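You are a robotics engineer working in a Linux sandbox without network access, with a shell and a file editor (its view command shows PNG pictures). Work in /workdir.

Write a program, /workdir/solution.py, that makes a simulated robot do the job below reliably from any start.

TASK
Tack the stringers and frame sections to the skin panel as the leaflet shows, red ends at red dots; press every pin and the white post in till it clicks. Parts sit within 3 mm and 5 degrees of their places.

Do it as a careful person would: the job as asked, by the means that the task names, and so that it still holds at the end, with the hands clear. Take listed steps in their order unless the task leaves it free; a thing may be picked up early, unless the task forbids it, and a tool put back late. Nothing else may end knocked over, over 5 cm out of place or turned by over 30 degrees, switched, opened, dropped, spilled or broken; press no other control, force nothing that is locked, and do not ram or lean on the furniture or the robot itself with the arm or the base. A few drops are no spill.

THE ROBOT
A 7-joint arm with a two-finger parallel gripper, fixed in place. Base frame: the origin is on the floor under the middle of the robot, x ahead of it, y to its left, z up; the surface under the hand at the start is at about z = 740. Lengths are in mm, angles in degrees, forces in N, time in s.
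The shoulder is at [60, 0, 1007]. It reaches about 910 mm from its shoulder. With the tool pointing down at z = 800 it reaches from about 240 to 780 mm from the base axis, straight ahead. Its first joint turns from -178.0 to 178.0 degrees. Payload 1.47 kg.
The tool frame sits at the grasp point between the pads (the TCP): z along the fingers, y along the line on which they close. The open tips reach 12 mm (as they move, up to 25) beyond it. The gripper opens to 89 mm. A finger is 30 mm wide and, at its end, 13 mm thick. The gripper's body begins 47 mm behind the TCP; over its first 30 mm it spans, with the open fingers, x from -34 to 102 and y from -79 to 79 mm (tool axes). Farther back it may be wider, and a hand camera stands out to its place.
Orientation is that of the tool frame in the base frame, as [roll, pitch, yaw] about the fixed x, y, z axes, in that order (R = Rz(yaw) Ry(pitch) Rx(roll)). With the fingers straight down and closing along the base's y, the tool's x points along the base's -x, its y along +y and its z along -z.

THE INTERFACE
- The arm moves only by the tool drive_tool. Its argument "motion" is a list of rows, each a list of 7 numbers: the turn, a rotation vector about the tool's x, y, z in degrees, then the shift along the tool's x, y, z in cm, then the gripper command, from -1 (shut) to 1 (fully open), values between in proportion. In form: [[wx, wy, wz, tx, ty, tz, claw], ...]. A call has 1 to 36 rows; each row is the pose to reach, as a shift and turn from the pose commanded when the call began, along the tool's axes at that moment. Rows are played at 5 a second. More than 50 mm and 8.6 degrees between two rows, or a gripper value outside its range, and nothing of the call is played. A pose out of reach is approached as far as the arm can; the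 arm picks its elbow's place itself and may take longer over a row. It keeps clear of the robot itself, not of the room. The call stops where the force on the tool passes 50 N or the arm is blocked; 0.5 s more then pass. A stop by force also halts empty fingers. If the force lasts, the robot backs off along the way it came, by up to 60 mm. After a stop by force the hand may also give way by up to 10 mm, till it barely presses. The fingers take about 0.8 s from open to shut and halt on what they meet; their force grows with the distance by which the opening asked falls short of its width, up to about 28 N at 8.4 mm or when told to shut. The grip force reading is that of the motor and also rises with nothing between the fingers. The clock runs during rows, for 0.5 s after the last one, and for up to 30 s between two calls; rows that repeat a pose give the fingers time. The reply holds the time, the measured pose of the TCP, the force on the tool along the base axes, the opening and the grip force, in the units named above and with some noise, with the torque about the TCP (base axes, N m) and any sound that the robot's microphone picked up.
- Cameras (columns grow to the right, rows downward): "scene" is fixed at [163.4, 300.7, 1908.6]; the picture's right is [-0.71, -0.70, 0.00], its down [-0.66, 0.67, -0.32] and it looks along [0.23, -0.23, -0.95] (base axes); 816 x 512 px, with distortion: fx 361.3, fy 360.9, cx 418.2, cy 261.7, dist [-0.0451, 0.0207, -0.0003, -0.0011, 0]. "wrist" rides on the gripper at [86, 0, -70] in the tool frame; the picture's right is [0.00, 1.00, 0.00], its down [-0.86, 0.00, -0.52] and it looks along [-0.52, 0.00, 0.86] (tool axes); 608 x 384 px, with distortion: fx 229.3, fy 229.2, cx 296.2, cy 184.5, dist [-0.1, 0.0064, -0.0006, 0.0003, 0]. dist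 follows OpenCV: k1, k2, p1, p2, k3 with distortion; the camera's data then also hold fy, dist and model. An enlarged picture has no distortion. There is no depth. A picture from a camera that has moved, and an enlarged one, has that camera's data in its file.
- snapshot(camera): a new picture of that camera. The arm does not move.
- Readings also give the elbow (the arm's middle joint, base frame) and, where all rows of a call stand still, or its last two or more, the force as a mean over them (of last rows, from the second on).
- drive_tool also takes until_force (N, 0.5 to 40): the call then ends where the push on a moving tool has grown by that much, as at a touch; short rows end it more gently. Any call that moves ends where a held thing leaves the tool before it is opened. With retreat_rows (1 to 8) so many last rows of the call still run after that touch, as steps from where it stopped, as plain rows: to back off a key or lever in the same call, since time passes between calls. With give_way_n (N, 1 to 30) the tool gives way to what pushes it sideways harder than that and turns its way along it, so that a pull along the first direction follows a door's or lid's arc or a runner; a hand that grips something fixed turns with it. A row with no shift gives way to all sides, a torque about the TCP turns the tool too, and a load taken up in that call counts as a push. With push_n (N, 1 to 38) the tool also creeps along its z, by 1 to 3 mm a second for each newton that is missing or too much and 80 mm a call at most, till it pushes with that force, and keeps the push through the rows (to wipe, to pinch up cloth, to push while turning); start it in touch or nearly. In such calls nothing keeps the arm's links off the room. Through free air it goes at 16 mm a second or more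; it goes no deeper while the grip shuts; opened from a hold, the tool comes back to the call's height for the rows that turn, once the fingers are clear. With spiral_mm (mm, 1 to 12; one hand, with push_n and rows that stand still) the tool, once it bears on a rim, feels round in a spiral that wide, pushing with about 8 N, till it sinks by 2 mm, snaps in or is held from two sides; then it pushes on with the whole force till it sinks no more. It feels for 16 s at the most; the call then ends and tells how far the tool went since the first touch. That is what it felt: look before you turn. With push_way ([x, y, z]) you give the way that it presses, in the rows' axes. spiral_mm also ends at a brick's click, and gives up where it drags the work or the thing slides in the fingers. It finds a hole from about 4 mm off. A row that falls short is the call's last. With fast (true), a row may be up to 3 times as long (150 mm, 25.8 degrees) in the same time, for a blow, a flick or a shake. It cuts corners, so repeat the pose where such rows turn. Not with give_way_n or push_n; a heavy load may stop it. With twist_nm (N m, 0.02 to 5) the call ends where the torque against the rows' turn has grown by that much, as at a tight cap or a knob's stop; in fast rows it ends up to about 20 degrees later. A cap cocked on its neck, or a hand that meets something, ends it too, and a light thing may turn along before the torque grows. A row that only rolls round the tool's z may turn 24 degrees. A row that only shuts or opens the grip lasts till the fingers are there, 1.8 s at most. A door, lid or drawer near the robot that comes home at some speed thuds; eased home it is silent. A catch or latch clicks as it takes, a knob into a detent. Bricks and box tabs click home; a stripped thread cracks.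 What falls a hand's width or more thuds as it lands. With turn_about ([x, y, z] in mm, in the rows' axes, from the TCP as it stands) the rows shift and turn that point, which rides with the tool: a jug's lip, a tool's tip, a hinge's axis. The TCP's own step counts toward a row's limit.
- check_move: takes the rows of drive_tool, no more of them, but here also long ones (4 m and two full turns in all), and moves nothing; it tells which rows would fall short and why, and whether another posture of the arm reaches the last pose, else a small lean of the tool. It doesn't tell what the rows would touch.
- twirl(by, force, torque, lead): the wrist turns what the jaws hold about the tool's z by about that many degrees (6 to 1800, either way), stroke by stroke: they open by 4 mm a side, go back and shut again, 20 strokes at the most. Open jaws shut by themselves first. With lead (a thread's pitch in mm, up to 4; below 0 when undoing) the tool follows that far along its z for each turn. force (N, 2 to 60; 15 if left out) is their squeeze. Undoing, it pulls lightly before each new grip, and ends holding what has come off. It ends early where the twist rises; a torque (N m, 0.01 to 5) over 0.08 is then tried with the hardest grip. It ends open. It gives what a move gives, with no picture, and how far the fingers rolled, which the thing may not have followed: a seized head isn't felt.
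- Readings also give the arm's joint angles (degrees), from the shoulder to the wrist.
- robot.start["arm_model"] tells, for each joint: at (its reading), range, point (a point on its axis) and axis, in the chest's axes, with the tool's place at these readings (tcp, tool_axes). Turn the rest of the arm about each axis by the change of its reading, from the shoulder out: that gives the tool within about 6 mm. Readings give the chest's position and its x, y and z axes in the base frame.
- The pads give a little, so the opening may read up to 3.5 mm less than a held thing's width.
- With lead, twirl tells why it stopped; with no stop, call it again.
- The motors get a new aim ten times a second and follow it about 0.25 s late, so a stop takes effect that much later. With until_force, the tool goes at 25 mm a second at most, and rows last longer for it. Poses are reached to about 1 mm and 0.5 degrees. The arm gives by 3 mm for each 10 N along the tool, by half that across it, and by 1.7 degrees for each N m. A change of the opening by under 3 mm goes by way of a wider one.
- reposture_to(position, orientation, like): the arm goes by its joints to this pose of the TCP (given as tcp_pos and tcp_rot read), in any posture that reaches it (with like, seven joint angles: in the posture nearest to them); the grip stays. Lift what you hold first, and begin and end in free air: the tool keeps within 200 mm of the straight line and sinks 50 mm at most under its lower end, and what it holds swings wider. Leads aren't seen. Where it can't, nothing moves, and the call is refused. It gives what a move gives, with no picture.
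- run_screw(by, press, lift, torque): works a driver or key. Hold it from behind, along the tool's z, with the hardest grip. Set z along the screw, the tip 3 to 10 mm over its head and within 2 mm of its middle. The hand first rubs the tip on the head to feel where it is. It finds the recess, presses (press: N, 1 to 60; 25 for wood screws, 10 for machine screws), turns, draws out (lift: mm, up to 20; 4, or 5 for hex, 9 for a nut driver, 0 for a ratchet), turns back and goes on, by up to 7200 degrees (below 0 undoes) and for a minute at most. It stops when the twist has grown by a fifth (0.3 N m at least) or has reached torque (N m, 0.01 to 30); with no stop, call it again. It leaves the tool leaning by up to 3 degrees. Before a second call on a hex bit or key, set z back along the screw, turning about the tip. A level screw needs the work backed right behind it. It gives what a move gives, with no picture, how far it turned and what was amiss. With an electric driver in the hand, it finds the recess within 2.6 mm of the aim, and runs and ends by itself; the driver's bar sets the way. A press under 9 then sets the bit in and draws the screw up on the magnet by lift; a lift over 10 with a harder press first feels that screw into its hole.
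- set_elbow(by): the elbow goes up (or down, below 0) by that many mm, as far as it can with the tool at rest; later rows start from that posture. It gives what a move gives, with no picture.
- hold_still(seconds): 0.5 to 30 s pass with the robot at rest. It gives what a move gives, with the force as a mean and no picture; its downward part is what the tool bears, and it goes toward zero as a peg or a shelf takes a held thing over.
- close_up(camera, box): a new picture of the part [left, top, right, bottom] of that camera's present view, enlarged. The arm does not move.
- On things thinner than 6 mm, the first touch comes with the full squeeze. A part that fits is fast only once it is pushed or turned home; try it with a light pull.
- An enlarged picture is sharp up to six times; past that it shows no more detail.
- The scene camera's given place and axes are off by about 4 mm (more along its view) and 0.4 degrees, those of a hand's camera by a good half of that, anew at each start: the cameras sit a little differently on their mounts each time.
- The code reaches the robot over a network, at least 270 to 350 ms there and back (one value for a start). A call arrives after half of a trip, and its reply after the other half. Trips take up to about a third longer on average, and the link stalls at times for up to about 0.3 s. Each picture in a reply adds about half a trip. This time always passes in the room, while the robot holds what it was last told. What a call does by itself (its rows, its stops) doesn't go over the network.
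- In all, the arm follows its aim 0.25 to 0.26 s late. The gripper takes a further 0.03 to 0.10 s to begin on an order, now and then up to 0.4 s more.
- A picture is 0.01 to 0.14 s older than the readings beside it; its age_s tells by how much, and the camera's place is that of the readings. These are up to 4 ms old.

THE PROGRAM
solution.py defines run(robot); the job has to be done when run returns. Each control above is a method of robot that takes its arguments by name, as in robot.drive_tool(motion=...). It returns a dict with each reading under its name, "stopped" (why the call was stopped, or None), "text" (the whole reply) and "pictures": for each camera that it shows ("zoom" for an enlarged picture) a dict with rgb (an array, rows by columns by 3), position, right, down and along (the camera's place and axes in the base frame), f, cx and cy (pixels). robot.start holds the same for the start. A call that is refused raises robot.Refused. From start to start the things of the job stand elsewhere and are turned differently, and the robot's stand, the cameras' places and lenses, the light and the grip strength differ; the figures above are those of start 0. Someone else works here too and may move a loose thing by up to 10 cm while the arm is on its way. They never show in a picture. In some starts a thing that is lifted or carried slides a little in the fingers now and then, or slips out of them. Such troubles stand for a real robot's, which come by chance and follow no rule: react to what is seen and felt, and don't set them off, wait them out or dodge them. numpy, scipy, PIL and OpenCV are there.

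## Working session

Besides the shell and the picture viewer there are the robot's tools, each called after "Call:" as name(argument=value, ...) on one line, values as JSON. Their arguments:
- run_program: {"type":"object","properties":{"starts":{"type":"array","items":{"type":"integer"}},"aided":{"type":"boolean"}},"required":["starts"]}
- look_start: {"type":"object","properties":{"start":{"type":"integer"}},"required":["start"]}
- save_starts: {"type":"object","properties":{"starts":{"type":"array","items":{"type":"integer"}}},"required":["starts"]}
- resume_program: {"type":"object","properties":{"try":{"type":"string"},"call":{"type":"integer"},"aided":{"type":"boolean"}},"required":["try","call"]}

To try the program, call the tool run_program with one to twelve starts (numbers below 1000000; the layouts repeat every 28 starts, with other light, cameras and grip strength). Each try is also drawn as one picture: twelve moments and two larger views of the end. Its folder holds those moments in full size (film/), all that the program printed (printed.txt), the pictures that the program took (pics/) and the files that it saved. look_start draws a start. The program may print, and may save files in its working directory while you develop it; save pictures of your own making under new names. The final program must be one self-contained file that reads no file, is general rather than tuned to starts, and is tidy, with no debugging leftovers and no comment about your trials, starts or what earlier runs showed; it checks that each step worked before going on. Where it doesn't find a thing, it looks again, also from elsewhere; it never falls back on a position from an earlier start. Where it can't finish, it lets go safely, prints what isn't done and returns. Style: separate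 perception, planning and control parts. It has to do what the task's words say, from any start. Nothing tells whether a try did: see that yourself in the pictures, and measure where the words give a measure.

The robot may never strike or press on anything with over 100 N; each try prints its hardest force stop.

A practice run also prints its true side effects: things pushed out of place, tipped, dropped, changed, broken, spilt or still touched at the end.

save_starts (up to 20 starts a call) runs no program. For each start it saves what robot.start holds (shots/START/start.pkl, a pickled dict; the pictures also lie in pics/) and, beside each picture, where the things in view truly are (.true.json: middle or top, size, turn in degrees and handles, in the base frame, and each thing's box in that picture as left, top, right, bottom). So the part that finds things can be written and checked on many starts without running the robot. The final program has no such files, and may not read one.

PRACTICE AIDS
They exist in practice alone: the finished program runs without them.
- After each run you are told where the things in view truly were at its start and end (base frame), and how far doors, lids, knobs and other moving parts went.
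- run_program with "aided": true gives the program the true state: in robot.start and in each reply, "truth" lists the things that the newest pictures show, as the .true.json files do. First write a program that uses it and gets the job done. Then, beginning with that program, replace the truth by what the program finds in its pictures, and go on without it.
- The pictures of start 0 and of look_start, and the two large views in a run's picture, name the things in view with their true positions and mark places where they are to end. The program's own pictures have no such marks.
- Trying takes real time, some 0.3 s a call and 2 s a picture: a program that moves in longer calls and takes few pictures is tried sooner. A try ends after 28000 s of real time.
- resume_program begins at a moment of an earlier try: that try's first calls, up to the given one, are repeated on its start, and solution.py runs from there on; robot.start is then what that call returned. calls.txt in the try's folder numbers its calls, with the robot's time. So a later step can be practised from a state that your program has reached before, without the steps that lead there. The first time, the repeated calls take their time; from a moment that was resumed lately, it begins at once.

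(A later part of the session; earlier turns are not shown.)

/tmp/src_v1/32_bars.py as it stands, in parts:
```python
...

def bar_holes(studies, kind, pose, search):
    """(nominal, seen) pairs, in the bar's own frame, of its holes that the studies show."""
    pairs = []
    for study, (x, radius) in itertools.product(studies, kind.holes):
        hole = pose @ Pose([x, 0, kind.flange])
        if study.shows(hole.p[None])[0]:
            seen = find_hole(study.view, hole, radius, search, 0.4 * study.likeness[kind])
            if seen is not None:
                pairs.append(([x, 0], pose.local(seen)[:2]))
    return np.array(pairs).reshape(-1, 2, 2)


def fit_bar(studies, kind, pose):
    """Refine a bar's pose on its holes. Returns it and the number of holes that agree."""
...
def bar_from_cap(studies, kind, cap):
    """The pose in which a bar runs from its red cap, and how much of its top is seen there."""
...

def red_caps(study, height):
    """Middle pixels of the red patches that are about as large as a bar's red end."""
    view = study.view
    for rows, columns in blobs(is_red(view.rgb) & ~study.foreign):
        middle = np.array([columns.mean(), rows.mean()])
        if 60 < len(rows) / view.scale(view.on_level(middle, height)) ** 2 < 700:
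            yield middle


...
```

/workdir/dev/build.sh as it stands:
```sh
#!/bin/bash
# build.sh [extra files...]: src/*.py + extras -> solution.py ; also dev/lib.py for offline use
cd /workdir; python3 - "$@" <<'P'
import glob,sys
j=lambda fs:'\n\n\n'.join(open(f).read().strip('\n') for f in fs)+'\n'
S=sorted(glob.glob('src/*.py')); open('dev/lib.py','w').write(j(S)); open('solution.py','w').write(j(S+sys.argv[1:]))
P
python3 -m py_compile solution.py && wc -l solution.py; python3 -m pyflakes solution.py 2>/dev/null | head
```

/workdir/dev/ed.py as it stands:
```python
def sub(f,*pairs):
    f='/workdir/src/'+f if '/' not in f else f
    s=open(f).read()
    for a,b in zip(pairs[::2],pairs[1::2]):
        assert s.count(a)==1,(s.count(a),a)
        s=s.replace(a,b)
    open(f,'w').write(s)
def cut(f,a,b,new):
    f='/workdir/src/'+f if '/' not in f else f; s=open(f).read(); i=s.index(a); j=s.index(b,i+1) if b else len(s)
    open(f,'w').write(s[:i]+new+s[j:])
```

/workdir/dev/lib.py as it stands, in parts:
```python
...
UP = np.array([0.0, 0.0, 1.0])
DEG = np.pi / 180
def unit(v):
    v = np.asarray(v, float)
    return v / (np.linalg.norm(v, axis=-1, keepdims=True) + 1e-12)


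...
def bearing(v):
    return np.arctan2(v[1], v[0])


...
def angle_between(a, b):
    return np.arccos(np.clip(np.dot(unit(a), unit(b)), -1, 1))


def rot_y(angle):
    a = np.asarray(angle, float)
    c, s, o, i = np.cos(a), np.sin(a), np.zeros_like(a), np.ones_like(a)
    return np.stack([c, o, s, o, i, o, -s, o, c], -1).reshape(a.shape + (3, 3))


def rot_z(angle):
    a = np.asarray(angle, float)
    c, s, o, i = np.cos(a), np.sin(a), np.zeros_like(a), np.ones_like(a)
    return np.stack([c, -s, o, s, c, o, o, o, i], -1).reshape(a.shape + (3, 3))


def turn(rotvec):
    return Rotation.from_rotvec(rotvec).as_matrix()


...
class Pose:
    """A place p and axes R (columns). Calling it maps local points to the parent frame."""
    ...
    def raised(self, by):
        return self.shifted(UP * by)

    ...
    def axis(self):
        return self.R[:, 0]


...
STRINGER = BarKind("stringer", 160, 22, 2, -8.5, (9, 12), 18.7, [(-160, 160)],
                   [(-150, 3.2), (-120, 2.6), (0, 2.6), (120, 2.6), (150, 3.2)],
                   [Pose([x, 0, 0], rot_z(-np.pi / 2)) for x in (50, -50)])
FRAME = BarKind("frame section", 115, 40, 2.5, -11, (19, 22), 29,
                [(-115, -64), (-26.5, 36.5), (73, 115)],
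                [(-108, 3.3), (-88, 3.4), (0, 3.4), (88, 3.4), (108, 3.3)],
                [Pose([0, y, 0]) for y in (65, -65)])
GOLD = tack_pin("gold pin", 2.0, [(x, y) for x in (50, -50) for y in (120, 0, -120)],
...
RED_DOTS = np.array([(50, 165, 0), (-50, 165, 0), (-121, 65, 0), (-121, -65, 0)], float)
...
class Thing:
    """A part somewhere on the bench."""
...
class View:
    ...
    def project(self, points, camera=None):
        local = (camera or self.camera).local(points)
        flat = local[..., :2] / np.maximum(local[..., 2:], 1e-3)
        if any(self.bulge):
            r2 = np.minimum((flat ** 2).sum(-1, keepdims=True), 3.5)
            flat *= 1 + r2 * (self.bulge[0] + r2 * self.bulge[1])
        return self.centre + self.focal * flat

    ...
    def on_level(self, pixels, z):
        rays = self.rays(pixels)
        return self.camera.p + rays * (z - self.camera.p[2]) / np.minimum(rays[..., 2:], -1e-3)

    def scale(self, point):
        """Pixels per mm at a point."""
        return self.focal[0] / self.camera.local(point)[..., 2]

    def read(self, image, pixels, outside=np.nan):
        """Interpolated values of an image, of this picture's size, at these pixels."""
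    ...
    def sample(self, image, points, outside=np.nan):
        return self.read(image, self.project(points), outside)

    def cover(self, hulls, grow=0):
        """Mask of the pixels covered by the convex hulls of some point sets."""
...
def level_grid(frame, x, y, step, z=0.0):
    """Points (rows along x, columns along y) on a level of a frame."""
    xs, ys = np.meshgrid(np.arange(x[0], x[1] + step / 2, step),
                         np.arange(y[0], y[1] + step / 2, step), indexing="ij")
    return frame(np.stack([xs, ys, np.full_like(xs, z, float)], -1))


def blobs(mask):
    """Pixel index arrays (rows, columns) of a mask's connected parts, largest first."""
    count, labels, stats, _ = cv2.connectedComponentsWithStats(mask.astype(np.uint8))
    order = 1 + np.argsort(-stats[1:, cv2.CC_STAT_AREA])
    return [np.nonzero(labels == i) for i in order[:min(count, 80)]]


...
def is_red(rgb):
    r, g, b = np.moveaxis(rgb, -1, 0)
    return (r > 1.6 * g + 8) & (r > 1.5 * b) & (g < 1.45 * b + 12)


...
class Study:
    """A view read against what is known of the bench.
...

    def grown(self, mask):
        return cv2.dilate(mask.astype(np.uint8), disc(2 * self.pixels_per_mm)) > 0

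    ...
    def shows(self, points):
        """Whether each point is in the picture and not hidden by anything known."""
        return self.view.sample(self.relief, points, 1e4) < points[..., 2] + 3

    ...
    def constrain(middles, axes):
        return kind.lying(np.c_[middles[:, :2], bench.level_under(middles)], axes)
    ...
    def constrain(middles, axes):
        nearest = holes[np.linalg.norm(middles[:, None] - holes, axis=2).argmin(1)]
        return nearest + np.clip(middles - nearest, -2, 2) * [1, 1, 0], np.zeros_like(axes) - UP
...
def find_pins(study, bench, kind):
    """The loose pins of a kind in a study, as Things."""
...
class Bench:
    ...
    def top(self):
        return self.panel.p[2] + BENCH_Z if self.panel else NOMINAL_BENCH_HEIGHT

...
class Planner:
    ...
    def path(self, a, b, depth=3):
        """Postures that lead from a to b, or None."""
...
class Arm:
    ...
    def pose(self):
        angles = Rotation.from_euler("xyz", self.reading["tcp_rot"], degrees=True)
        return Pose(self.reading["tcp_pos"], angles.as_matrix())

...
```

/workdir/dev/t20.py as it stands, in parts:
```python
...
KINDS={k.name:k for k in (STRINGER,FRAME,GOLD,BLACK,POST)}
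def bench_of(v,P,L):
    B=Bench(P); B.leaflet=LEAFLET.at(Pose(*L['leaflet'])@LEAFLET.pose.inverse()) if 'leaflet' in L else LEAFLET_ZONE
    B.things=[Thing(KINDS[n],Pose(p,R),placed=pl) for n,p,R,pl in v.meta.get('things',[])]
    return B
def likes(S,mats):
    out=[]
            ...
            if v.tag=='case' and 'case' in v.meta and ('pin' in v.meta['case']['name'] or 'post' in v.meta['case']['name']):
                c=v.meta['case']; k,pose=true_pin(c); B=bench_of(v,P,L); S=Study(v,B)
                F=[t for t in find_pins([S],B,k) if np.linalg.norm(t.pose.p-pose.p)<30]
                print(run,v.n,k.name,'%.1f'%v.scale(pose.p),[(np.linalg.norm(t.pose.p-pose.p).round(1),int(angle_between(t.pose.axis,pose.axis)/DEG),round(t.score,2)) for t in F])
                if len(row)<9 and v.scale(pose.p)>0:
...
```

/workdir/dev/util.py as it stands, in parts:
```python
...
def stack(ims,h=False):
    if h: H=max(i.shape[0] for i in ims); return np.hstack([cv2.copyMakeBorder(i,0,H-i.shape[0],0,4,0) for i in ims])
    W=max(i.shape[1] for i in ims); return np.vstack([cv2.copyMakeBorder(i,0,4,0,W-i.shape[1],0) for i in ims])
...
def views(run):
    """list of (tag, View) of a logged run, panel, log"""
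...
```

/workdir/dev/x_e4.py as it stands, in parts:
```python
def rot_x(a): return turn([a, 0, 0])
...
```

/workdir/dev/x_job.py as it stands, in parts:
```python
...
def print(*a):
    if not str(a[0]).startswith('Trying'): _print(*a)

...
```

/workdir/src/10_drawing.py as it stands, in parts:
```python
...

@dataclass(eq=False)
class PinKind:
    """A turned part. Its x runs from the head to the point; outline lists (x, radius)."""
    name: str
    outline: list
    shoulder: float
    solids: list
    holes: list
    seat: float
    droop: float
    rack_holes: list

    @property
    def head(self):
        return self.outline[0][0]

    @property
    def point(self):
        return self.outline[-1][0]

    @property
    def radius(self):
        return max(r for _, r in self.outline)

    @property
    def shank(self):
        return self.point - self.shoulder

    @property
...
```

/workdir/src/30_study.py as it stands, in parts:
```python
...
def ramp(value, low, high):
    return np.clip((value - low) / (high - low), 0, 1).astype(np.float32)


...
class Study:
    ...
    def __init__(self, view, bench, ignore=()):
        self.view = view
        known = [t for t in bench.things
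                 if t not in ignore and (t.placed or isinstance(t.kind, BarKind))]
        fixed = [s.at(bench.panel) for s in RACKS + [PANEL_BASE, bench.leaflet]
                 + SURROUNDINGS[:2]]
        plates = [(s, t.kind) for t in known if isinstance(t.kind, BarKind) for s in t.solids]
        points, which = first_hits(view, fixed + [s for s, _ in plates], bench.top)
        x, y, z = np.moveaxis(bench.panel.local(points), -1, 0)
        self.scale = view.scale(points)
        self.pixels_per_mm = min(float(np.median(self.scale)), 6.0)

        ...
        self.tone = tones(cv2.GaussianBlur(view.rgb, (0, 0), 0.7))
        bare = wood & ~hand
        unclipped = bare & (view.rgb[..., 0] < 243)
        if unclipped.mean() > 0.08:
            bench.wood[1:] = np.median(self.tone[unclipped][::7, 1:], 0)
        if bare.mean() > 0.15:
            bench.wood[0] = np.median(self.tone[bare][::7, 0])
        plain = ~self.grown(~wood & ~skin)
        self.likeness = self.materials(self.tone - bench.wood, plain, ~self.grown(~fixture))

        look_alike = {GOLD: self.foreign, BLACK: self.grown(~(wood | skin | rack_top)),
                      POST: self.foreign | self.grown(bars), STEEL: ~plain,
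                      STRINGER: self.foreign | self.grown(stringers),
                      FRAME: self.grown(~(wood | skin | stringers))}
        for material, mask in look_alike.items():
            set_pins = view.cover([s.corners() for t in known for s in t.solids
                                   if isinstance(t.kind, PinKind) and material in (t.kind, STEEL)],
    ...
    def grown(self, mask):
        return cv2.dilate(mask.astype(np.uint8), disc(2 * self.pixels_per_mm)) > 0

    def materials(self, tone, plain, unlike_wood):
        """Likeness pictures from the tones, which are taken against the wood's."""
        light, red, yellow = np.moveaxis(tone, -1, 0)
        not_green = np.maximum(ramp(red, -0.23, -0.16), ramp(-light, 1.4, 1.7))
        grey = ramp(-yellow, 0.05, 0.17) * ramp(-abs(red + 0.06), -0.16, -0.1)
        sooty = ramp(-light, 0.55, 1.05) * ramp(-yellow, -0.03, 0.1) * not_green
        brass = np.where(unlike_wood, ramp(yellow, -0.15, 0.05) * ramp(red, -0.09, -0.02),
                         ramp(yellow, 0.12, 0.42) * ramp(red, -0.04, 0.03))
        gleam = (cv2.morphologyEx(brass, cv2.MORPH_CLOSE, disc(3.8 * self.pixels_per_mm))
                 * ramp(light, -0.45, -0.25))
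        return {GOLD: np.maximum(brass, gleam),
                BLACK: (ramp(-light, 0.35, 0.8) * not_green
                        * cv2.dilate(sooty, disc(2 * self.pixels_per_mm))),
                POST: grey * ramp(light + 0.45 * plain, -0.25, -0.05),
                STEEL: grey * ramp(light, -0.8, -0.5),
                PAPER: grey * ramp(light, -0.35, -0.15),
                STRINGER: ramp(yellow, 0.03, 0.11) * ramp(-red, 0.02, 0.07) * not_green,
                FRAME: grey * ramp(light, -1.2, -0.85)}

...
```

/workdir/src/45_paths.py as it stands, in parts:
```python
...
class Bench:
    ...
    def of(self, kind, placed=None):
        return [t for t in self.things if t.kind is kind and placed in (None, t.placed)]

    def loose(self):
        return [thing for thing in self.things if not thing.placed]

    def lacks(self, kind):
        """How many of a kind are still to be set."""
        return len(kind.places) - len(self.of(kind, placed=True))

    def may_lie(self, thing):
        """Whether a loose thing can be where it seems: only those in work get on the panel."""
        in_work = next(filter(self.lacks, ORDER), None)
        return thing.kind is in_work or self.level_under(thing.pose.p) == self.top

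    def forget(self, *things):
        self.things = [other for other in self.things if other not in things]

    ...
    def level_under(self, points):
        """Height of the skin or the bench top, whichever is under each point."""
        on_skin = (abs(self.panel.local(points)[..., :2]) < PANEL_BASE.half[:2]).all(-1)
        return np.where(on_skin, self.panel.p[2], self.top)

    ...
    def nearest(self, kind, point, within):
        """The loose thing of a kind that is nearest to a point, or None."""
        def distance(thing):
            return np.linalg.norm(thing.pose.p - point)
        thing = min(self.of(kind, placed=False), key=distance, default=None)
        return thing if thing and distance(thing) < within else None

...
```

```bash
cd /workdir; python3 - <<'P'
import sys; sys.path.insert(0,'dev')
from ed import *
sub('dev/t20.py','find_pins([S],B,k)','find_pins(S,B,k)','def bench_of(v,P,L):','WOOD={}\ndef bench_of(v,P,L,V=None):',"    return B\n","""    if id(L) not in WOOD:
        for w in V[6:16]: Study(w,B)
        WOOD[id(L)]=(B.wood.copy(),L)
    B.wood=WOOD[id(L)][0].copy()
    return B
""",'B=bench_of(v,P,L);','B=bench_of(v,P,L,V);',"print(run,v.n,k.name,'%.1f'%v.scale(pose.p),[(np.linalg.norm(t.pose.p-pose.p).round(1),int(angle_between(t.pose.axis,pose.axis)/DEG),round(t.score,2)) for t in F])","print(k.name[0],*['%.1f/%d/%.2f'%(np.linalg.norm(t.pose.p-pose.p),angle_between(t.pose.axis,pose.axis)/DEG,t.score) for t in F],end=' | ')")
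P
python3 dev/t20.py
```

```text
g 1.9/174/0.95 | g 0.9/174/0.88 | g 1.3/174/0.96 | b 0.9/46/0.86 | b 8.2/54/0.85 | b 0.8/46/0.77 | w 2.1/178/0.77 | w 1.8/178/0.99 | w 1.0/178/1.00 | g 0.9/0/0.94 | g 1.0/1/0.97 | g 1.0/2/0.93 | g 0.3/0/0.95 | g 0.4/0/0.97 | g 1.0/0/0.97 | b 0.8/1/0.86 | b 0.9/2/0.80 | b 1.2/0/0.61 | w 0.2/1/0.62 | w 1.2/0/0.93 | w 0.5/0/1.00 | g 0.6/174/0.92 | g 0.8/174/0.81 | g 1.4/174/0.95 | g 1.1/2/0.99 | g 0.7/2/0.97 | g 1.4/2/0.96 | b 0.7/0/0.81 | b 0.5/0/0.47 | b 0.4/1/0.79 | g 0.8/165/0.95 | g 0.9/166/0.91 | g 0.7/166/0.92 | b 0.8/1/0.90 | b 0.6/2/0.81 | b 0.3/1/0.87 | g 0.9/0/0.97 | g 1.2/1/0.94 | g 0.5/1/0.96 | b 0.7/0/0.90 | b 0.6/1/0.82 | b 0.5/0/0.59 | 
```

View /workdir/pics/a.png

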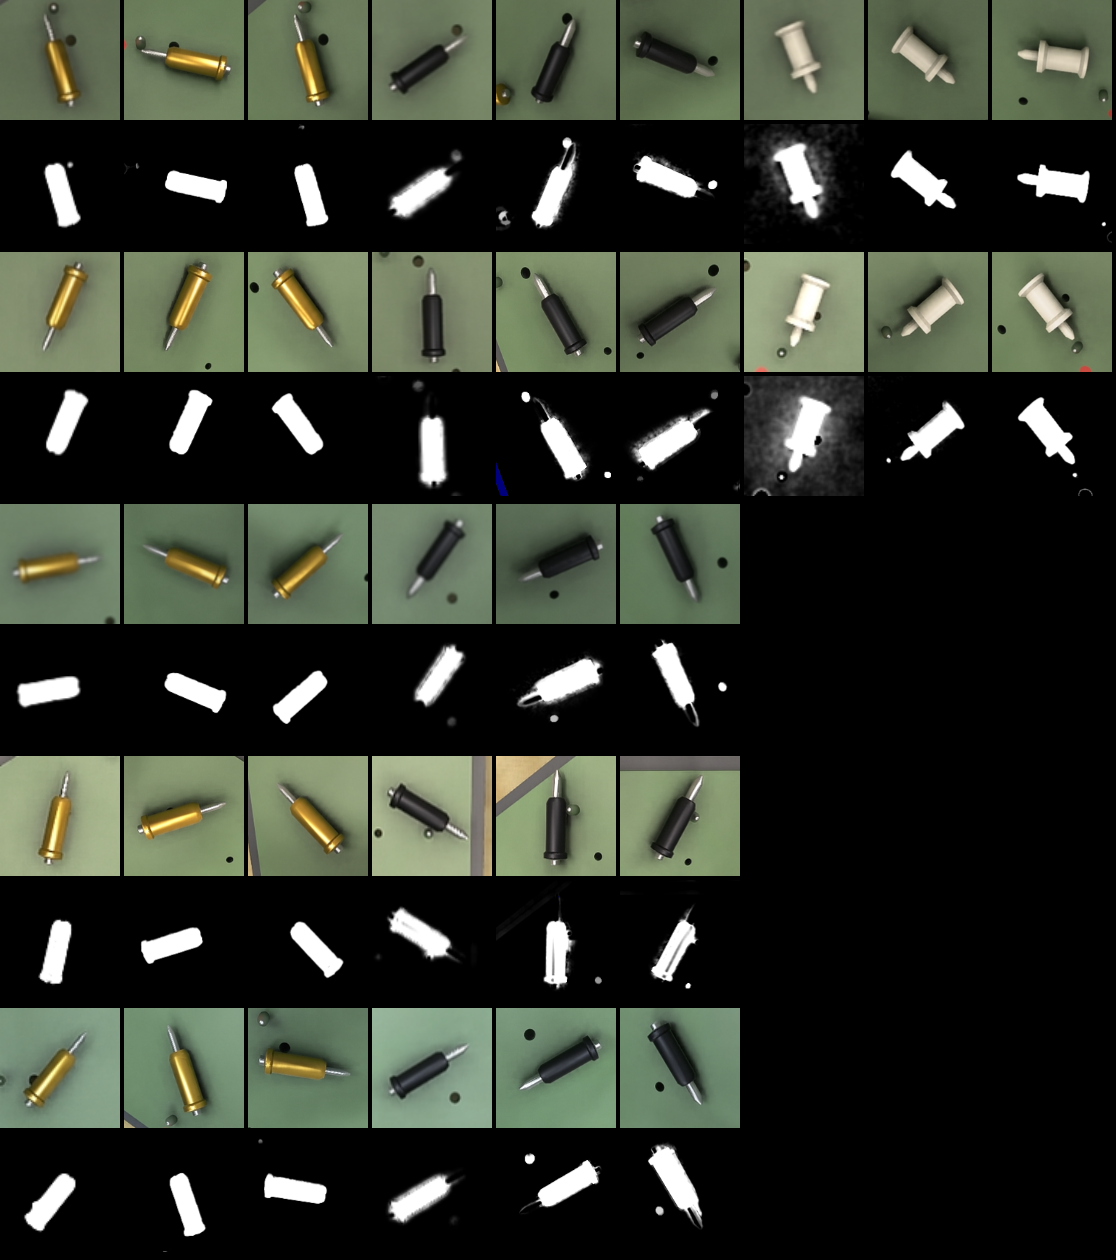

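```bash
cd /workdir; cat > /tmp/e2.py <<'P'
import sys; sys.path.insert(0,'dev')
from ed import *
f='30_study.py'
sub(f,'self.materials(self.tone - bench.wood, plain, ~self.grown(~fixture))','self.materials(self.tone - bench.wood, plain, skin, ~self.grown(~fixture))',
 'def materials(self, tone, plain, unlike_wood):','def materials(self, tone, plain, skin, unlike_wood):',
 'BLACK: (ramp(-light, 0.35, 0.8) * not_green','BLACK: (ramp(-light - 0.35 * skin, 0.35, 0.8) * not_green')
f='10_drawing.py'
sub(f,'''    holes: list
    places: list
''','''    holes: list
    places: list
    gaps: list = ()
''')
sub(f,'''    @property
    def spine(self):''','''    @property
    def section(self):
        """The corners of its cross-section, from the flange's edge round to its top."""
        return np.array([(0, self.edge, 0), (0, self.web[1], 0), (0, self.lip, self.height - 2),
                         (0, self.lip, self.height), (0, self.web[0], self.height),
                         (0, self.edge, self.flange)], float)

    @property
    def spine(self):''')
P
python3 /tmp/e2.py; dev/build.sh; python3 dev/t20.py; echo; cat dev/x_e4.py dev/x_p.py
```

```text
2184 solution.py
g 1.9/174/0.95 | g 0.9/174/0.88 | g 1.3/174/0.96 | b 1.0/46/0.92 | b 1.0/45/0.72 | b 1.1/46/0.75 | w 2.1/178/0.77 | w 1.8/178/0.99 | w 1.0/178/1.00 | g 0.9/0/0.94 | g 1.0/1/0.97 | g 1.0/2/0.93 | g 0.3/0/0.95 | g 0.4/0/0.97 | g 1.0/0/0.97 | b 0.6/0/0.95 | b 0.9/2/0.86 | b 1.2/1/0.68 | w 0.2/1/0.62 | w 1.2/0/0.93 | w 0.5/0/1.00 | g 0.6/174/0.92 | g 0.8/174/0.81 | g 1.4/174/0.95 | g 1.1/2/0.99 | g 0.7/2/0.97 | g 1.4/2/0.96 | b 1.2/1/0.76 | b 0.6/0/0.61 | b 0.3/1/0.78 | g 0.8/165/0.95 | g 0.9/166/0.91 | g 0.7/166/0.92 | b 0.7/1/0.92 | b 0.7/2/0.81 | b 0.5/0/0.86 | g 0.9/0/0.97 | g 1.2/1/0.94 | g 0.5/1/0.96 | b 0.8/0/0.94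 | b 0.3/0/0.89 | b 1.4/0/0.66 | 
def rot_x(a): return turn([a, 0, 0])
def section(k): return dict(A=(k.edge, 0), B=(k.web[1], 0), C=(k.lip, k.height - 2), D=(k.lip, k.height), E=(k.web[0], k.height), F=(k.edge, k.flange))
@guarded
def run(robot):
    np.set_printoptions(precision=1, suppress=True); ROBOT[:] = [robot]
    job = resumed(robot); arm = job.arm; K = KIND; S = section(K); spot = np.array(SPOT, float); R0 = attitude(AXIS); X0 = heading(np.float64(AXIS))
    robot.log.update(mount=job.lookout.camera.mount.p.tolist(), panel=[job.bench.panel.p.tolist(), job.bench.panel.R.tolist()], corr=[job.lookout.camera.correction.p.tolist(), job.lookout.camera.correction.R.tolist()])
    def truth():
        robot.tag = 'truth'; T = [t for t in robot.snapshot(camera='scene')['truth'] if t['name'] == K.name]; robot.tag = ''
        return min(T, key=lambda t: np.linalg.norm(np.array(t['centre'][:2]) - spot[:2]))
    def show(tag): t = truth(); print(' ', tag, 'z', round(arm.pose.p[2] - 740, 1), 'g', arm.gap, t['centre'], t['tilt'], end=';')
    def bar():
        t = truth(); roll = -t['tilt'] if 60 < t['tilt'] < 95 else t['tilt'] if t['tilt'] > 110 else 0
        R = rot_z((t['yaw'] + 90 * (K is FRAME)) * DEG) @ rot_x(roll * DEG); pose = Pose(np.array(t['centre']) - R @ [0, (K.edge + K.lip) / 2, K.height / 2], R)
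        print('\nnow', t['centre'], t['yaw'], t['tilt'], end=':')
        return pose.raised(740 - min(pose([0, *v])[2] for v in S.values())), roll
    def go(p, step=25, f=12, **k): return arm.slide(p, step, until_force=f, **k)
    def home(): arm.slide(arm.aim.raised(max(1, 860 - arm.aim.p[2])), 30); arm.slide(Pose(spot + [0, 0, 860], R0), 30)
    def look(b):
        q, back = arm.joints, arm.pose; side = np.cross(UP, b.axis); robot.tag = 'bar'; arm.grip(88)
        for s in (0, 0.7, -0.7):
            try: job.lookout.face(b.p, 270, unit(UP + s * side), bearing(b.axis) + np.radians([90, -90, 60, -60, 120, -120]))
            except Trouble: continue
            job.lookout.camera.shoot(Thing(K, b).corners); robot.log['pics'][-1]['bar'] = [b.p.tolist(), b.R.tolist()]
        robot.tag = ''; arm.travel(job.lookout.planner(), back, q)
    def lay(Rt, more, low=760):
        home(); arm.slide(Pose(spot + [0, 0, 860], Rt), 30); go(Pose(spot + [0, 0, 825], Rt), 20, 5); go(Pose(spot + [0, 0, low], Rt), 3, 3); show('down')
        y = Rt[:, 1] * np.sign(Rt[2, 1]); arm.slide(arm.aim.raised(1 + more / 2), 4, opening=arm.gap + more, rest=2); show('open')
        go(arm.aim.shifted(unit(-Rt[:, 2] * [1, 1, 0]) * 50 + 2 * UP), 5); show('away'); home()
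    def to_bc():
        Rt = turn(X0 * -30 * DEG) @ R0; y = np.cross(UP, X0)
        home(); arm.slide(Pose(spot + [0, 0, 860], Rt), 30); go(Pose(spot + [0, 0, 825], Rt), 20, 5); go(Pose(spot + [0, 0, 760], Rt), 3, 3)
        arm.slide(arm.aim.raised(9).shifted(y * 3), 4, opening=24, rest=1); go(arm.aim.shifted(y * 30 + 8 * UP), 5, 5); arm.grip(60); home()
    def tool(b):
        a = bearing(b.axis); return attitude(a if abs(wrap(a - AXIS)) < np.pi / 2 else a + np.pi)
    if not HELD: home()
    else: home(); go(Pose(spot + [0, 0, 765], R0), 15, 4); arm.grip(30); home()
    for i in range(CYCLES):
        b, roll = bar(); R = tool(b)
        if roll == 0 and not PLAN: break
        R = tool(b); side = np.cross(UP, unit(b.axis)); st = 5 * (K is FRAME); V = {n: b([st, *v]) for n, v in S.items()}
        if i in LOOKS and roll: look(b)
        if roll == 0:
            def at(th): return Pose(V['B'] + turn(-b.axis * th * DEG) @ (V['D'] - V['B']) + side * 9 + finger_reach(0) * UP, R)
            arm.grip(0); arm.slide(at(0).raised(35), 30); go(at(0).raised(5), 15); go(at(0).raised(-0.5), 2, 3); top = ANGLES.pop(0) if len(ANGLES) > 1 else ANGLES[0]
            for th in np.linspace(0, top, 4)[1:]: go(at(th).raised(-0.7), 3, 8)
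            show(f'tipped {top}'); arm.slide(arm.aim.raised(12), 2); home()
        elif roll < 0 and PLAN and (t := PLAN.pop(0)):
            Rg = turn(b.axis * (roll + 90) * DEG) @ R; g = Pose(b([st, K.edge + 7 - finger_reach(2), 1]), Rg)
            arm.grip(16); arm.slide(g.raised(50), 30); go(g.shifted(-Rg[:, 2] * 20)); go(g); arm.grip(0); show('pinched'); lay(turn(X0 * t * DEG) @ R0, 8)
        elif roll < 0:
            def at(th): return Pose(V['B'] + turn(b.axis * th * DEG) @ (V['F'] - V['B']) - side * 4 + finger_reach(0) * UP, R)
            arm.grip(0); arm.slide(at(0).raised(35), 30); go(at(0).raised(5), 15); go(at(0).raised(-4), 2, 3); dz = arm.pose.p[2] - at(0).p[2]; print(' dz', round(dz, 1), end='')
            for th in (15, 30, 45, 58, -roll - 6): go(at(th).raised(dz - 1.2), 3, 20); print("", round(arm.pose.p[2] - at(th).p[2], 1), round(arm.force[2]), end="")
            show('rocked'); home()
        else:
            gap = abs((V['C'] - V['A']) @ side) + 8; s = np.sign((V['E'] - V['C']) @ side)
            g = Pose(V['C'] + s * side * (5.5 + gap / 2) + finger_reach(gap) * UP, R)
            arm.grip(gap); arm.slide(g.raised(45), 30); go(g.raised(4), 15); arm.trim()
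            go(g.raised(-4), 2, 2); show('touch'); g = Pose(arm.pose.p, R); e = g.shifted(-s * side * 2.5).raised(-7.5)
            go(g.shifted(-s * side * 0.5).raised(-4), 2, 20); go(e, 2, 20); show('pressed')
            arm.slide(arm.aim.raised(2), 3, opening=K.web[1] - K.edge + 4, rest=3); arm.grip(0); show('shut')
            if arm.gap < 12: arm.grip(50); home(); break
            if SHALLOW: arm.grip(arm.gap + 4); arm.slide(arm.aim.raised(SHALLOW), 3); arm.grip(0); show('again')
            lay(turn(X0 * TILT * DEG) @ R0, 5)
    bar()
KIND = FRAME; SPOT = (476, -350, 0); AXIS = 0; HELD = False; ANGLES = [60]; PLAN = [-71, -73, 0]; CYCLES = 6; LOOKS = (1,); SHALLOW = 0; TILT = 42
```

```bash
cd /workdir; cat > /tmp/e3.py <<'P'
import sys; sys.path.insert(0,'dev')
from ed import *
f='10_drawing.py'
sub(f,'''    places: list
    gaps: list = ()
''','''    places: list
    resting_rolls: tuple
''')
sub(f,'''    @property
    def spine(self):''','''    @property
    def slices(self):
        """(stations, corners) of the full section, and of what is left of it over the arches."""
        full = np.concatenate([np.linspace(a + 16, b - 10, int(b - a) // 22) for a, b in self.feet])
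        arches = [(a[1] + b[0]) / 2 + s for a, b in zip(self.feet, self.feet[1:]) for s in (-5, 5)]
        rail = np.vstack([self.section[2:5], [(0, y, ARCH_HEIGHT) for y in self.web]])
        return [(full, self.section)] + [(np.array(arches), rail)] * bool(arches)

    @property
    def spine(self):''')
sub(f,"[Pose([x, 0, 0], rot_z(-np.pi / 2)) for x in (50, -50)])","[Pose([x, 0, 0], rot_z(-np.pi / 2)) for x in (50, -50)],\n                   (0, -73 * DEG, 133 * DEG))",
 "[Pose([0, y, 0]) for y in (65, -65)])","[Pose([0, y, 0]) for y in (65, -65)], (0, -79 * DEG, 129 * DEG))\nARCH_HEIGHT = 26")
sub('00_head.py','def rot_y(angle):','''def rot_x(angle):
    return turn(np.asarray(angle, float)[..., None] * [1, 0, 0])


def rot_y(angle):''')
P
python3 /tmp/e3.py; cat > src/33_toppled.py <<'P'
def bar_rim(kind, eyes):
    """Points along a bar's silhouette and their outward normals, for eyes in its own frame."""
    rims, normals, each = [], [], np.arange(len(eyes))
    for (stations, corners), side in itertools.product(kind.slices, (1, -1)):
        sight = unit(corners - eyes[:, None] * [0, 1, 1])
        outward = side * np.cross([1, 0, 0], sight)
        outermost = (sight * outward[:, :1]).sum(-1).argmax(1)
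        rims.append(corners[outermost][:, None] + stations[:, None] * [1, 0, 0])
        normals.append(np.repeat(outward[each, outermost][:, None], len(stations), 1))
    return np.hstack(rims), np.hstack(normals)


def bar_scores(studies, kind, places, axes, band):
    """For each pose, the contrast across its silhouette and how well its cap lies on red."""
    total, count, on_red = 0.0, 0.0, 0.0
    for study in studies:
        view = study.view
        rim, out = bar_rim(kind, ((view.camera.p - places)[:, None] @ axes)[:, 0])
        both = places[:, None] + np.stack([rim - band * out, rim + band * out]) @ axes.swapaxes(1, 2)
        pixels = view.project(both)
        values, tone = view.read(study.likeness[kind], pixels), view.read(study.tone, pixels, 0.0)
        values[view.read(study.relief, pixels, 1e4) > both[..., 2] + 8] = np.nan
        known = ~np.isnan(values)
        inside, outside = np.nan_to_num(values)
        edge = ramp(np.linalg.norm((tone[0] - tone[1]) * [1, 3, 3], axis=-1), 0.1, 0.5)
        contrast = np.where(known[1], inside - outside, 0.5 * inside)
        total = total + ((0.7 * contrast + 0.3 * edge) * known[0]).sum(1)
        count = count + known[0].sum(1)
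        on_red = on_red + view.sample(study.redness, places + axes @ (kind.cap - 5 * UP), 0.0)
    return (total / np.maximum(count, 0.6 * rim.shape[1] * len(studies))
            + CAPW * on_red / len(studies))


CAPW = 0.15


def above_bench(bench, kind, places, axes):
    """The places, raised where a bar would reach into the bench top."""
    lowest = (axes[:, 2] @ kind.section.T).min(1) - abs(axes[:, 2, 0]) * kind.half_length
    return np.c_[places[:, :2], np.maximum(places[:, 2], bench.top - lowest)]


def climb_bar(studies, kind, pose, sizes, constrain):
    """Improve a bar's pose by ever smaller random steps. Returns it and its score."""
    rng, middle = np.random.default_rng(0), np.array([0, kind.web[0], kind.height / 2])
    for size in sizes:
        steps = rng.normal(size=(300, 6)) * size / [1, 1, 1, kind.height / 2, 130, 130]
        axes = pose.R @ turn(steps[:, 3:])
        places, axes = constrain(pose(middle + steps[:, :3]) - axes @ middle, axes)
        elite = np.argsort(-bar_scores(studies, kind, places, axes, 1 + 0.7 * size))[:12]
        pose = Pose(places[elite].mean(0), Rotation.from_matrix(axes[elite]).mean().as_matrix())
    return pose, bar_scores(studies, kind, pose.p[None], pose.R[None], 1.5)[0]


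def cap_point(studies, near):
    """The point near a guess that the studies agree best to be red."""
    grid = near + shell_grid
    redness = sum(study.view.sample(study.redness, grid, 0.0) for study in studies)
    return grid[(redness - np.linalg.norm(grid - near, axis=1) / 200).argmax()]


shell_grid = np.mgrid[-45:46:2.5, -45:46:2.5, -40:51:2.5].reshape(3, -1).T


def fit_toppled(studies, bench, bar):
    """(pose, score) of a bar that may lie any way up, or lean, from several studies."""
    kind = bar.kind
    cap = cap_point(studies, bar.pose(kind.cap))
    yaw, pitch, roll = (a.ravel() * DEG for a in np.meshgrid(
        np.arange(-12, 13, 1.2), np.arange(-14, 15, 1.4), np.arange(0, 360, 20)))
    axes = rot_z(bearing(bar.pose.axis) + yaw) @ rot_y(pitch) @ rot_x(roll)
    places = cap - axes @ (kind.cap - 5 * UP)
    scores = bar_scores(studies, kind, places, axes, 4)

    def free(places, axes):
        return above_bench(bench, kind, places, axes), axes
    seeds = sorted(((scores * (roll == r)).argmax() for r in set(roll)), key=lambda i: -scores[i])
    fits = [climb_bar(studies, kind, Pose(places[i], axes[i]), (3, 2, 1.5, 1), free)
            for i in seeds[:6]]
    pose, _ = max(fits, key=lambda fit: fit[1])
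    return climb_bar(studies, kind, pose, (1, 0.8, 0.6, 0.5, 0.4, 0.3), free)
P
python3 - <<'P'
import sys; sys.path.insert(0,'dev')
from ed import *
sub('30_study.py','''    def grown(self, mask):''','''    @functools.cached_property
    def redness(self):
        """A picture that is 1 well within red patches and falls to -1 at 12 mm from them."""
        red = is_red(self.view.rgb).astype(np.uint8)
        depth = (cv2.distanceTransform(red, cv2.DIST_L2, 3)
                 - cv2.distanceTransform(1 - red, cv2.DIST_L2, 3)) / self.scale
        return np.interp(depth, (-12, 0, 6), (-1, 0.4, 1)).astype(np.float32)

    def grown(self, mask):''')
P
dev/build.sh; cat > dev/t26.py <<'P'
import sys,time; sys.path.insert(0,'dev')
from lib import *; from util import *; from t20 import bench_of,likes,KINDS
def roll_of(p): return np.arctan2(p.R[2,1],p.R[2,2])
def draw(v,k,pose,im=None):
    im=v.rgb.astype(np.uint8)[...,::-1].copy() if im is None else im
    for a,b in k.feet:
        for x in (a,b): cv2.polylines(im,[np.round(v.project(pose(k.section+[x,0,0]))*8).astype(np.int32)],True,(255,0,255),1,cv2.LINE_AA,3)
    for i,c in enumerate(k.section):
        for a,b in (k.feet if i in(0,1) else [(-k.half_length,k.half_length)] if i in (3,4) else []):
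            cv2.polylines(im,[np.round(v.project(pose([c+[a,0,0],c+[b,0,0]]))*8).astype(np.int32)],False,(255,0,0),1,cv2.LINE_AA,3)
    return im
def cases():
    for run in ('042_start3','042_start6'):
        V,P,L=views(run); C=[v for v in V if v.tag=='case' and 'case' in v.meta and v.meta['case']['name'] in('stringer','frame section')]
        for i in range(0,len(C),4): yield run,C[i:i+4],bench_of(C[i],P,L,V),KINDS[C[i].meta['case']['name']],C[i].meta['case']
if __name__=='__main__':
    rows=[]
    for run,C,B,k,c in cases():
        B.things=[t for t in B.things if not(isinstance(t.kind,BarKind) and abs(t.pose.p[2]-B.top)>1)]
        S=[Study(v,B) for v in C]; t0=time.time()
        R=rot_z((c['yaw']+90*(k is FRAME)+3)*DEG); bar=Thing(k,Pose(np.array(c['centre'])-R@[0,8,11]+[4,-5,0],R))
        pose,sc=fit_toppled(S[1:],B,bar)
        print(run,k.name,c['centre'],c['yaw'],c['tilt'],'->',pose([0,(k.edge+k.lip)/2,k.height/2]).round(1),'yaw %.1f pitch %.1f roll %.0f score %.2f %.1fs'%(bearing(pose.axis)/DEG-90*(k is FRAME),np.arcsin(pose.axis[2])/DEG,roll_of(pose)/DEG,sc,time.time()-t0))
        rows.append(stack([cv2.resize(draw(v,k,pose),(480,303),interpolation=cv2.INTER_AREA) for v in C[1:]],True))
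    cv2.imwrite('pics/a.png',stack(rows[:4])); cv2.imwrite('pics/b.png',stack(rows[4:]))
P
python3 dev/t26.py
```

```text
2289 solution.py
042_start3 stringer [463.0, 311.0, 750.0] -8.0 73 -> [461.2 310.6 750.1] yaw -8.0 pitch -0.0 roll -73 score 1.11 1.0s
042_start3 frame section [405.0, 40.0, 767.0] 73.0 129 -> [431.2  -9.4 822.5] yaw 69.1 pitch -5.7 roll 153 score 0.21 0.9s
042_start3 stringer [432.0, 315.0, 767.0] 3.0 94 -> [430.5 315.2 766.9] yaw 3.1 pitch -4.5 roll -97 score 0.78 0.9s
042_start3 frame section [470.0, -148.0, 754.0] 69.0 157 -> [ 504.1 -162.   886.7] yaw 83.1 pitch 11.9 roll -152 score 0.25 1.1s
042_start6 stringer [311.0, 393.0, 766.0] -13.0 133 -> [308.8 393.2 765.7] yaw -12.9 pitch -0.0 roll 135 score 1.12 1.0s
042_start6 frame section [557.0, 243.0, 776.0] 163.0 109 -> [592.8 293.5 819.7] yaw -205.6 pitch -9.2 roll 15 score 0.24 0.8s
042_start6 stringer [289.0, 459.0, 764.0] -14.0 129 -> [286.5 459.5 764.1] yaw -13.3 pitch 6.7 roll 130 score 1.09 1.0s
042_start6 frame section [480.0, 269.0, 767.0] 148.0 129 -> [536.  274.3 791. ] yaw -208.4 pitch 5.9 roll 47 score 0.36 1.1s
```

```bash
cd /workdir; cat > /tmp/e4.py <<'P'
import sys; sys.path.insert(0,'dev')
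from ed import *
f='32_bars.py'
cut(f,'def red_caps(',None,'''def red_caps(study, bench):
    """Middle pixels of the red patches that are about as large as a bar's red end."""
    view = study.view
    dots = view.cover([level_grid(bench.panel @ Pose(dot), (-3, 3), (-3, 3), 6).reshape(-1, 3)
                       for dot in RED_DOTS], 2 * study.pixels_per_mm)
    for rows, columns in blobs(is_red(view.rgb) & ~study.foreign & ~dots):
        middle = np.array([columns.mean(), rows.mean()])
        if 50 < len(rows) / view.scale(view.on_level(middle, bench.top + 30)) ** 2 < 700:
            yield middle


def upright_bar(studies, bench, view, pixel):
    """The bar that stands on its flange with its red end at a pixel of a view, or None."""
    best, most = None, 2
    for kind, level in itertools.product((STRINGER, FRAME), (bench.top, bench.panel.p[2])):
        cap = view.on_level(pixel, level + kind.height - 2) + 2 * UP
        pose, support = bar_from_cap(studies, kind, cap)
        if support < 0.6 or bench.level_under(pose.p) != level:
            continue
        for swing in (0, 2, -2):
            swung = Pose(cap) @ Pose(R=rot_z(swing * DEG)) @ Pose(-cap) @ pose
            fitted, holes = fit_bar(studies, kind, swung)
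            if holes > most:
                best, most = Thing(kind, fitted), holes
            if holes >= 4:
                break
    return best


def fallen_bar(studies, bench, view, pixel):
    """Roughly where a bar lies, any way up, with its red end at a pixel of a view, or None."""
    cap = view.on_level(pixel, bench.level_under(view.on_level(pixel, bench.top + 30)) + 20)
    own = [study for study in studies if study.view is view]
    options = [Thing(kind, *bar_from_cap(own, kind, cap)) for kind in (STRINGER, FRAME)
               if bench.lacks(kind)]
    best = max(options, key=lambda bar: bar.score, default=None)
    return Thing(best.kind, best.pose, ROUGH_SCORE) if best and best.score > 0.6 else None


def note_bars(studies, bench):
    """Bring the bench's bars up to date with studies in which the loose ones are ignored."""
    for study, bar in itertools.product(studies, bench.bars(placed=False)):
        cap = bar.pose(bar.kind.cap)[None]
        if study.shows(cap)[0] and study.view.sample(study.redness, cap)[0] < 0:
            bench.forget(bar)

    def explains(bar, view, pixel):
        cap = bar.pose(bar.kind.cap)
        slack = 30 if bar.score == ROUGH_SCORE else 11
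        return np.linalg.norm(view.project(cap) - pixel) < slack * view.scale(cap)
    caps = [(study.view, pixel) for study in studies for pixel in red_caps(study, bench)]
    for finder, (view, pixel) in itertools.product((upright_bar, fallen_bar), caps):
        if not any(explains(bar, view, pixel) for bar in bench.bars()):
            bar = finder(studies, bench, view, pixel)
            if bar is not None and bench.may_lie(bar):
                bench.things.append(bar)
''')
sub(f,'def bar_holes(','ROUGH_SCORE = 0.3\n\n\ndef bar_holes(')
sub('45_paths.py','''    def loose(self):''','''    def bars(self, placed=None):
        return self.of(STRINGER, placed) + self.of(FRAME, placed)

    def loose(self):''')
sub('dev/t26.py',"        R=rot_z((c['yaw']+90*(k is FRAME)+3)*DEG); bar=Thing(k,Pose(np.array(c['centre'])-R@[0,8,11]+[4,-5,0],R))\n","""        B.may_lie=lambda t:True; old=list(B.things); note_bars([Study(C[0],B,B.loose())],B); new=[t for t in B.bars() if t not in old]
        print('  new',[(t.kind.name[0],t.pose.p.round(),int(bearing(t.pose.axis)/DEG),t.score) for t in new],'lost',len([t for t in old if t not in B.things]))
        bar=B.nearest(k,np.array(c['centre']),60)
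        if bar is None: continue
""")
P
python3 /tmp/e4.py; dev/build.sh; python3 dev/t26.py
```

```text
2308 solution.py
  new [('s', array([466., 298., 737.]), -9, 0.3)] lost 0
042_start3 stringer [463.0, 311.0, 750.0] -8.0 73 -> [460.4 310.7 750.1] yaw -8.0 pitch -0.0 roll -74 score 1.11 1.6s
  new [('f', array([389.,  -2., 719.]), -16, 0.3)] lost 0
  new [('s', array([464., 297., 737.]), -9, 0.3), ('s', array([425., 298., 737.]), 0, 0.3)] lost 0
042_start3 stringer [432.0, 315.0, 767.0] 3.0 94 -> [461.7 310.  751.8] yaw -8.0 pitch 0.1 roll -67 score 0.50 1.7s
  new [('f', array([ 458., -189.,  719.]), -20, 0.3)] lost 0
042_start3 frame section [470.0, -148.0, 754.0] 69.0 157 -> [ 471.3 -148.9  754.5] yaw -111.1 pitch 0.0 roll 155 score 1.02 1.3s
  new [('s', array([301., 376., 738.]), -11, 0.3)] lost 0
042_start6 stringer [311.0, 393.0, 766.0] -13.0 133 -> [308.7 393.2 765.6] yaw -12.9 pitch -0.0 roll 135 score 1.12 1.2s
  new [('f', array([594., 222., 720.]), 72, 0.3)] lost 0
  new [('s', array([315., 337., 738.]), -12, 0.3), ('s', array([287., 441., 738.]), -11, 0.3)] lost 0
042_start6 stringer [289.0, 459.0, 764.0] -14.0 129 -> [286.7 459.5 764.1] yaw -13.3 pitch 6.7 roll 130 score 1.09 1.4s
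  new [('f', array([517., 249., 742.]), 58, 0.3), ('f', array([595., 225., 720.]), 68, 0.3)] lost 0
042_start6 frame section [480.0, 269.0, 767.0] 148.0 129 -> [480.1 268.7 767.7] yaw -32.2 pitch -0.2 roll 129 score 1.04 1.2s
```

```bash
cd /workdir; python3 - <<'P'
import sys; sys.path.insert(0,'dev')
from ed import *
sub('32_bars.py','''    cap = view.on_level(pixel, bench.level_under(view.on_level(pixel, bench.top + 30)) + 20)
''','''    level = bench.level_under(view.on_level(pixel, bench.top + 30))
    cap = view.on_level(pixel, level + 20)
''','''    return Thing(best.kind, best.pose, ROUGH_SCORE) if best and best.score > 0.6 else None''',
'''    if best is None or best.score < 0.6:
        return None
    return Thing(best.kind, best.pose.raised(level - best.pose.p[2]), ROUGH_SCORE)''','ROUGH_SCORE = 0.3\n\n\n','')
sub('10_drawing.py','@dataclass(eq=False)\nclass Thing:\n    """A part somewhere on the bench."""','ROUGH_SCORE = 0.3\n\n\n@dataclass(eq=False)\nclass Thing:\n    """A part somewhere on the bench; its score tells how well its pose fits the pictures."""')
sub('30_study.py','''        known = [t for t in bench.things
                 if t not in ignore and (t.placed or isinstance(t.kind, BarKind))]''','''        known = [t for t in bench.things if t not in ignore
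                 and (t.placed or isinstance(t.kind, BarKind) and t.score > ROUGH_SCORE)]''')
sub('dev/t26.py',"bar=B.nearest(k,np.array(c['centre']),60)","bar=min(new,key=lambda t:np.linalg.norm((t.pose([0,8,0])-c['centre'])[:2]))")
P
dev/build.sh; python3 dev/t26.py | grep -v new
```

```text
2311 solution.py
042_start3 stringer [463.0, 311.0, 750.0] -8.0 73 -> [461.3 310.6 750.1] yaw -8.0 pitch -0.0 roll -74 score 1.11 1.5s
042_start3 frame section [405.0, 40.0, 767.0] 73.0 129 -> [405.1  39.2 767.3] yaw -107.1 pitch 0.0 roll 129 score 1.07 1.5s
042_start3 stringer [432.0, 315.0, 767.0] 3.0 94 -> [430.6 315.2 767. ] yaw 3.1 pitch -4.5 roll -98 score 0.79 1.5s
042_start3 frame section [470.0, -148.0, 754.0] 69.0 157 -> [ 471.3 -148.9  754.5] yaw -111.1 pitch 0.0 roll 155 score 1.02 1.0s
042_start6 stringer [311.0, 393.0, 766.0] -13.0 133 -> [308.7 393.2 765.7] yaw -12.9 pitch -0.1 roll 135 score 1.12 1.2s
042_start6 frame section [557.0, 243.0, 776.0] 163.0 109 -> [556.3 243.7 776.8] yaw -18.1 pitch -0.2 roll 107 score 1.01 1.0s
042_start6 stringer [289.0, 459.0, 764.0] -14.0 129 -> [286.7 459.5 764.1] yaw -13.3 pitch 6.7 roll 130 score 1.09 1.3s
042_start6 frame section [480.0, 269.0, 767.0] 148.0 129 -> [480.1 268.7 767.7] yaw -32.2 pitch -0.2 roll 129 score 1.04 1.2s
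```

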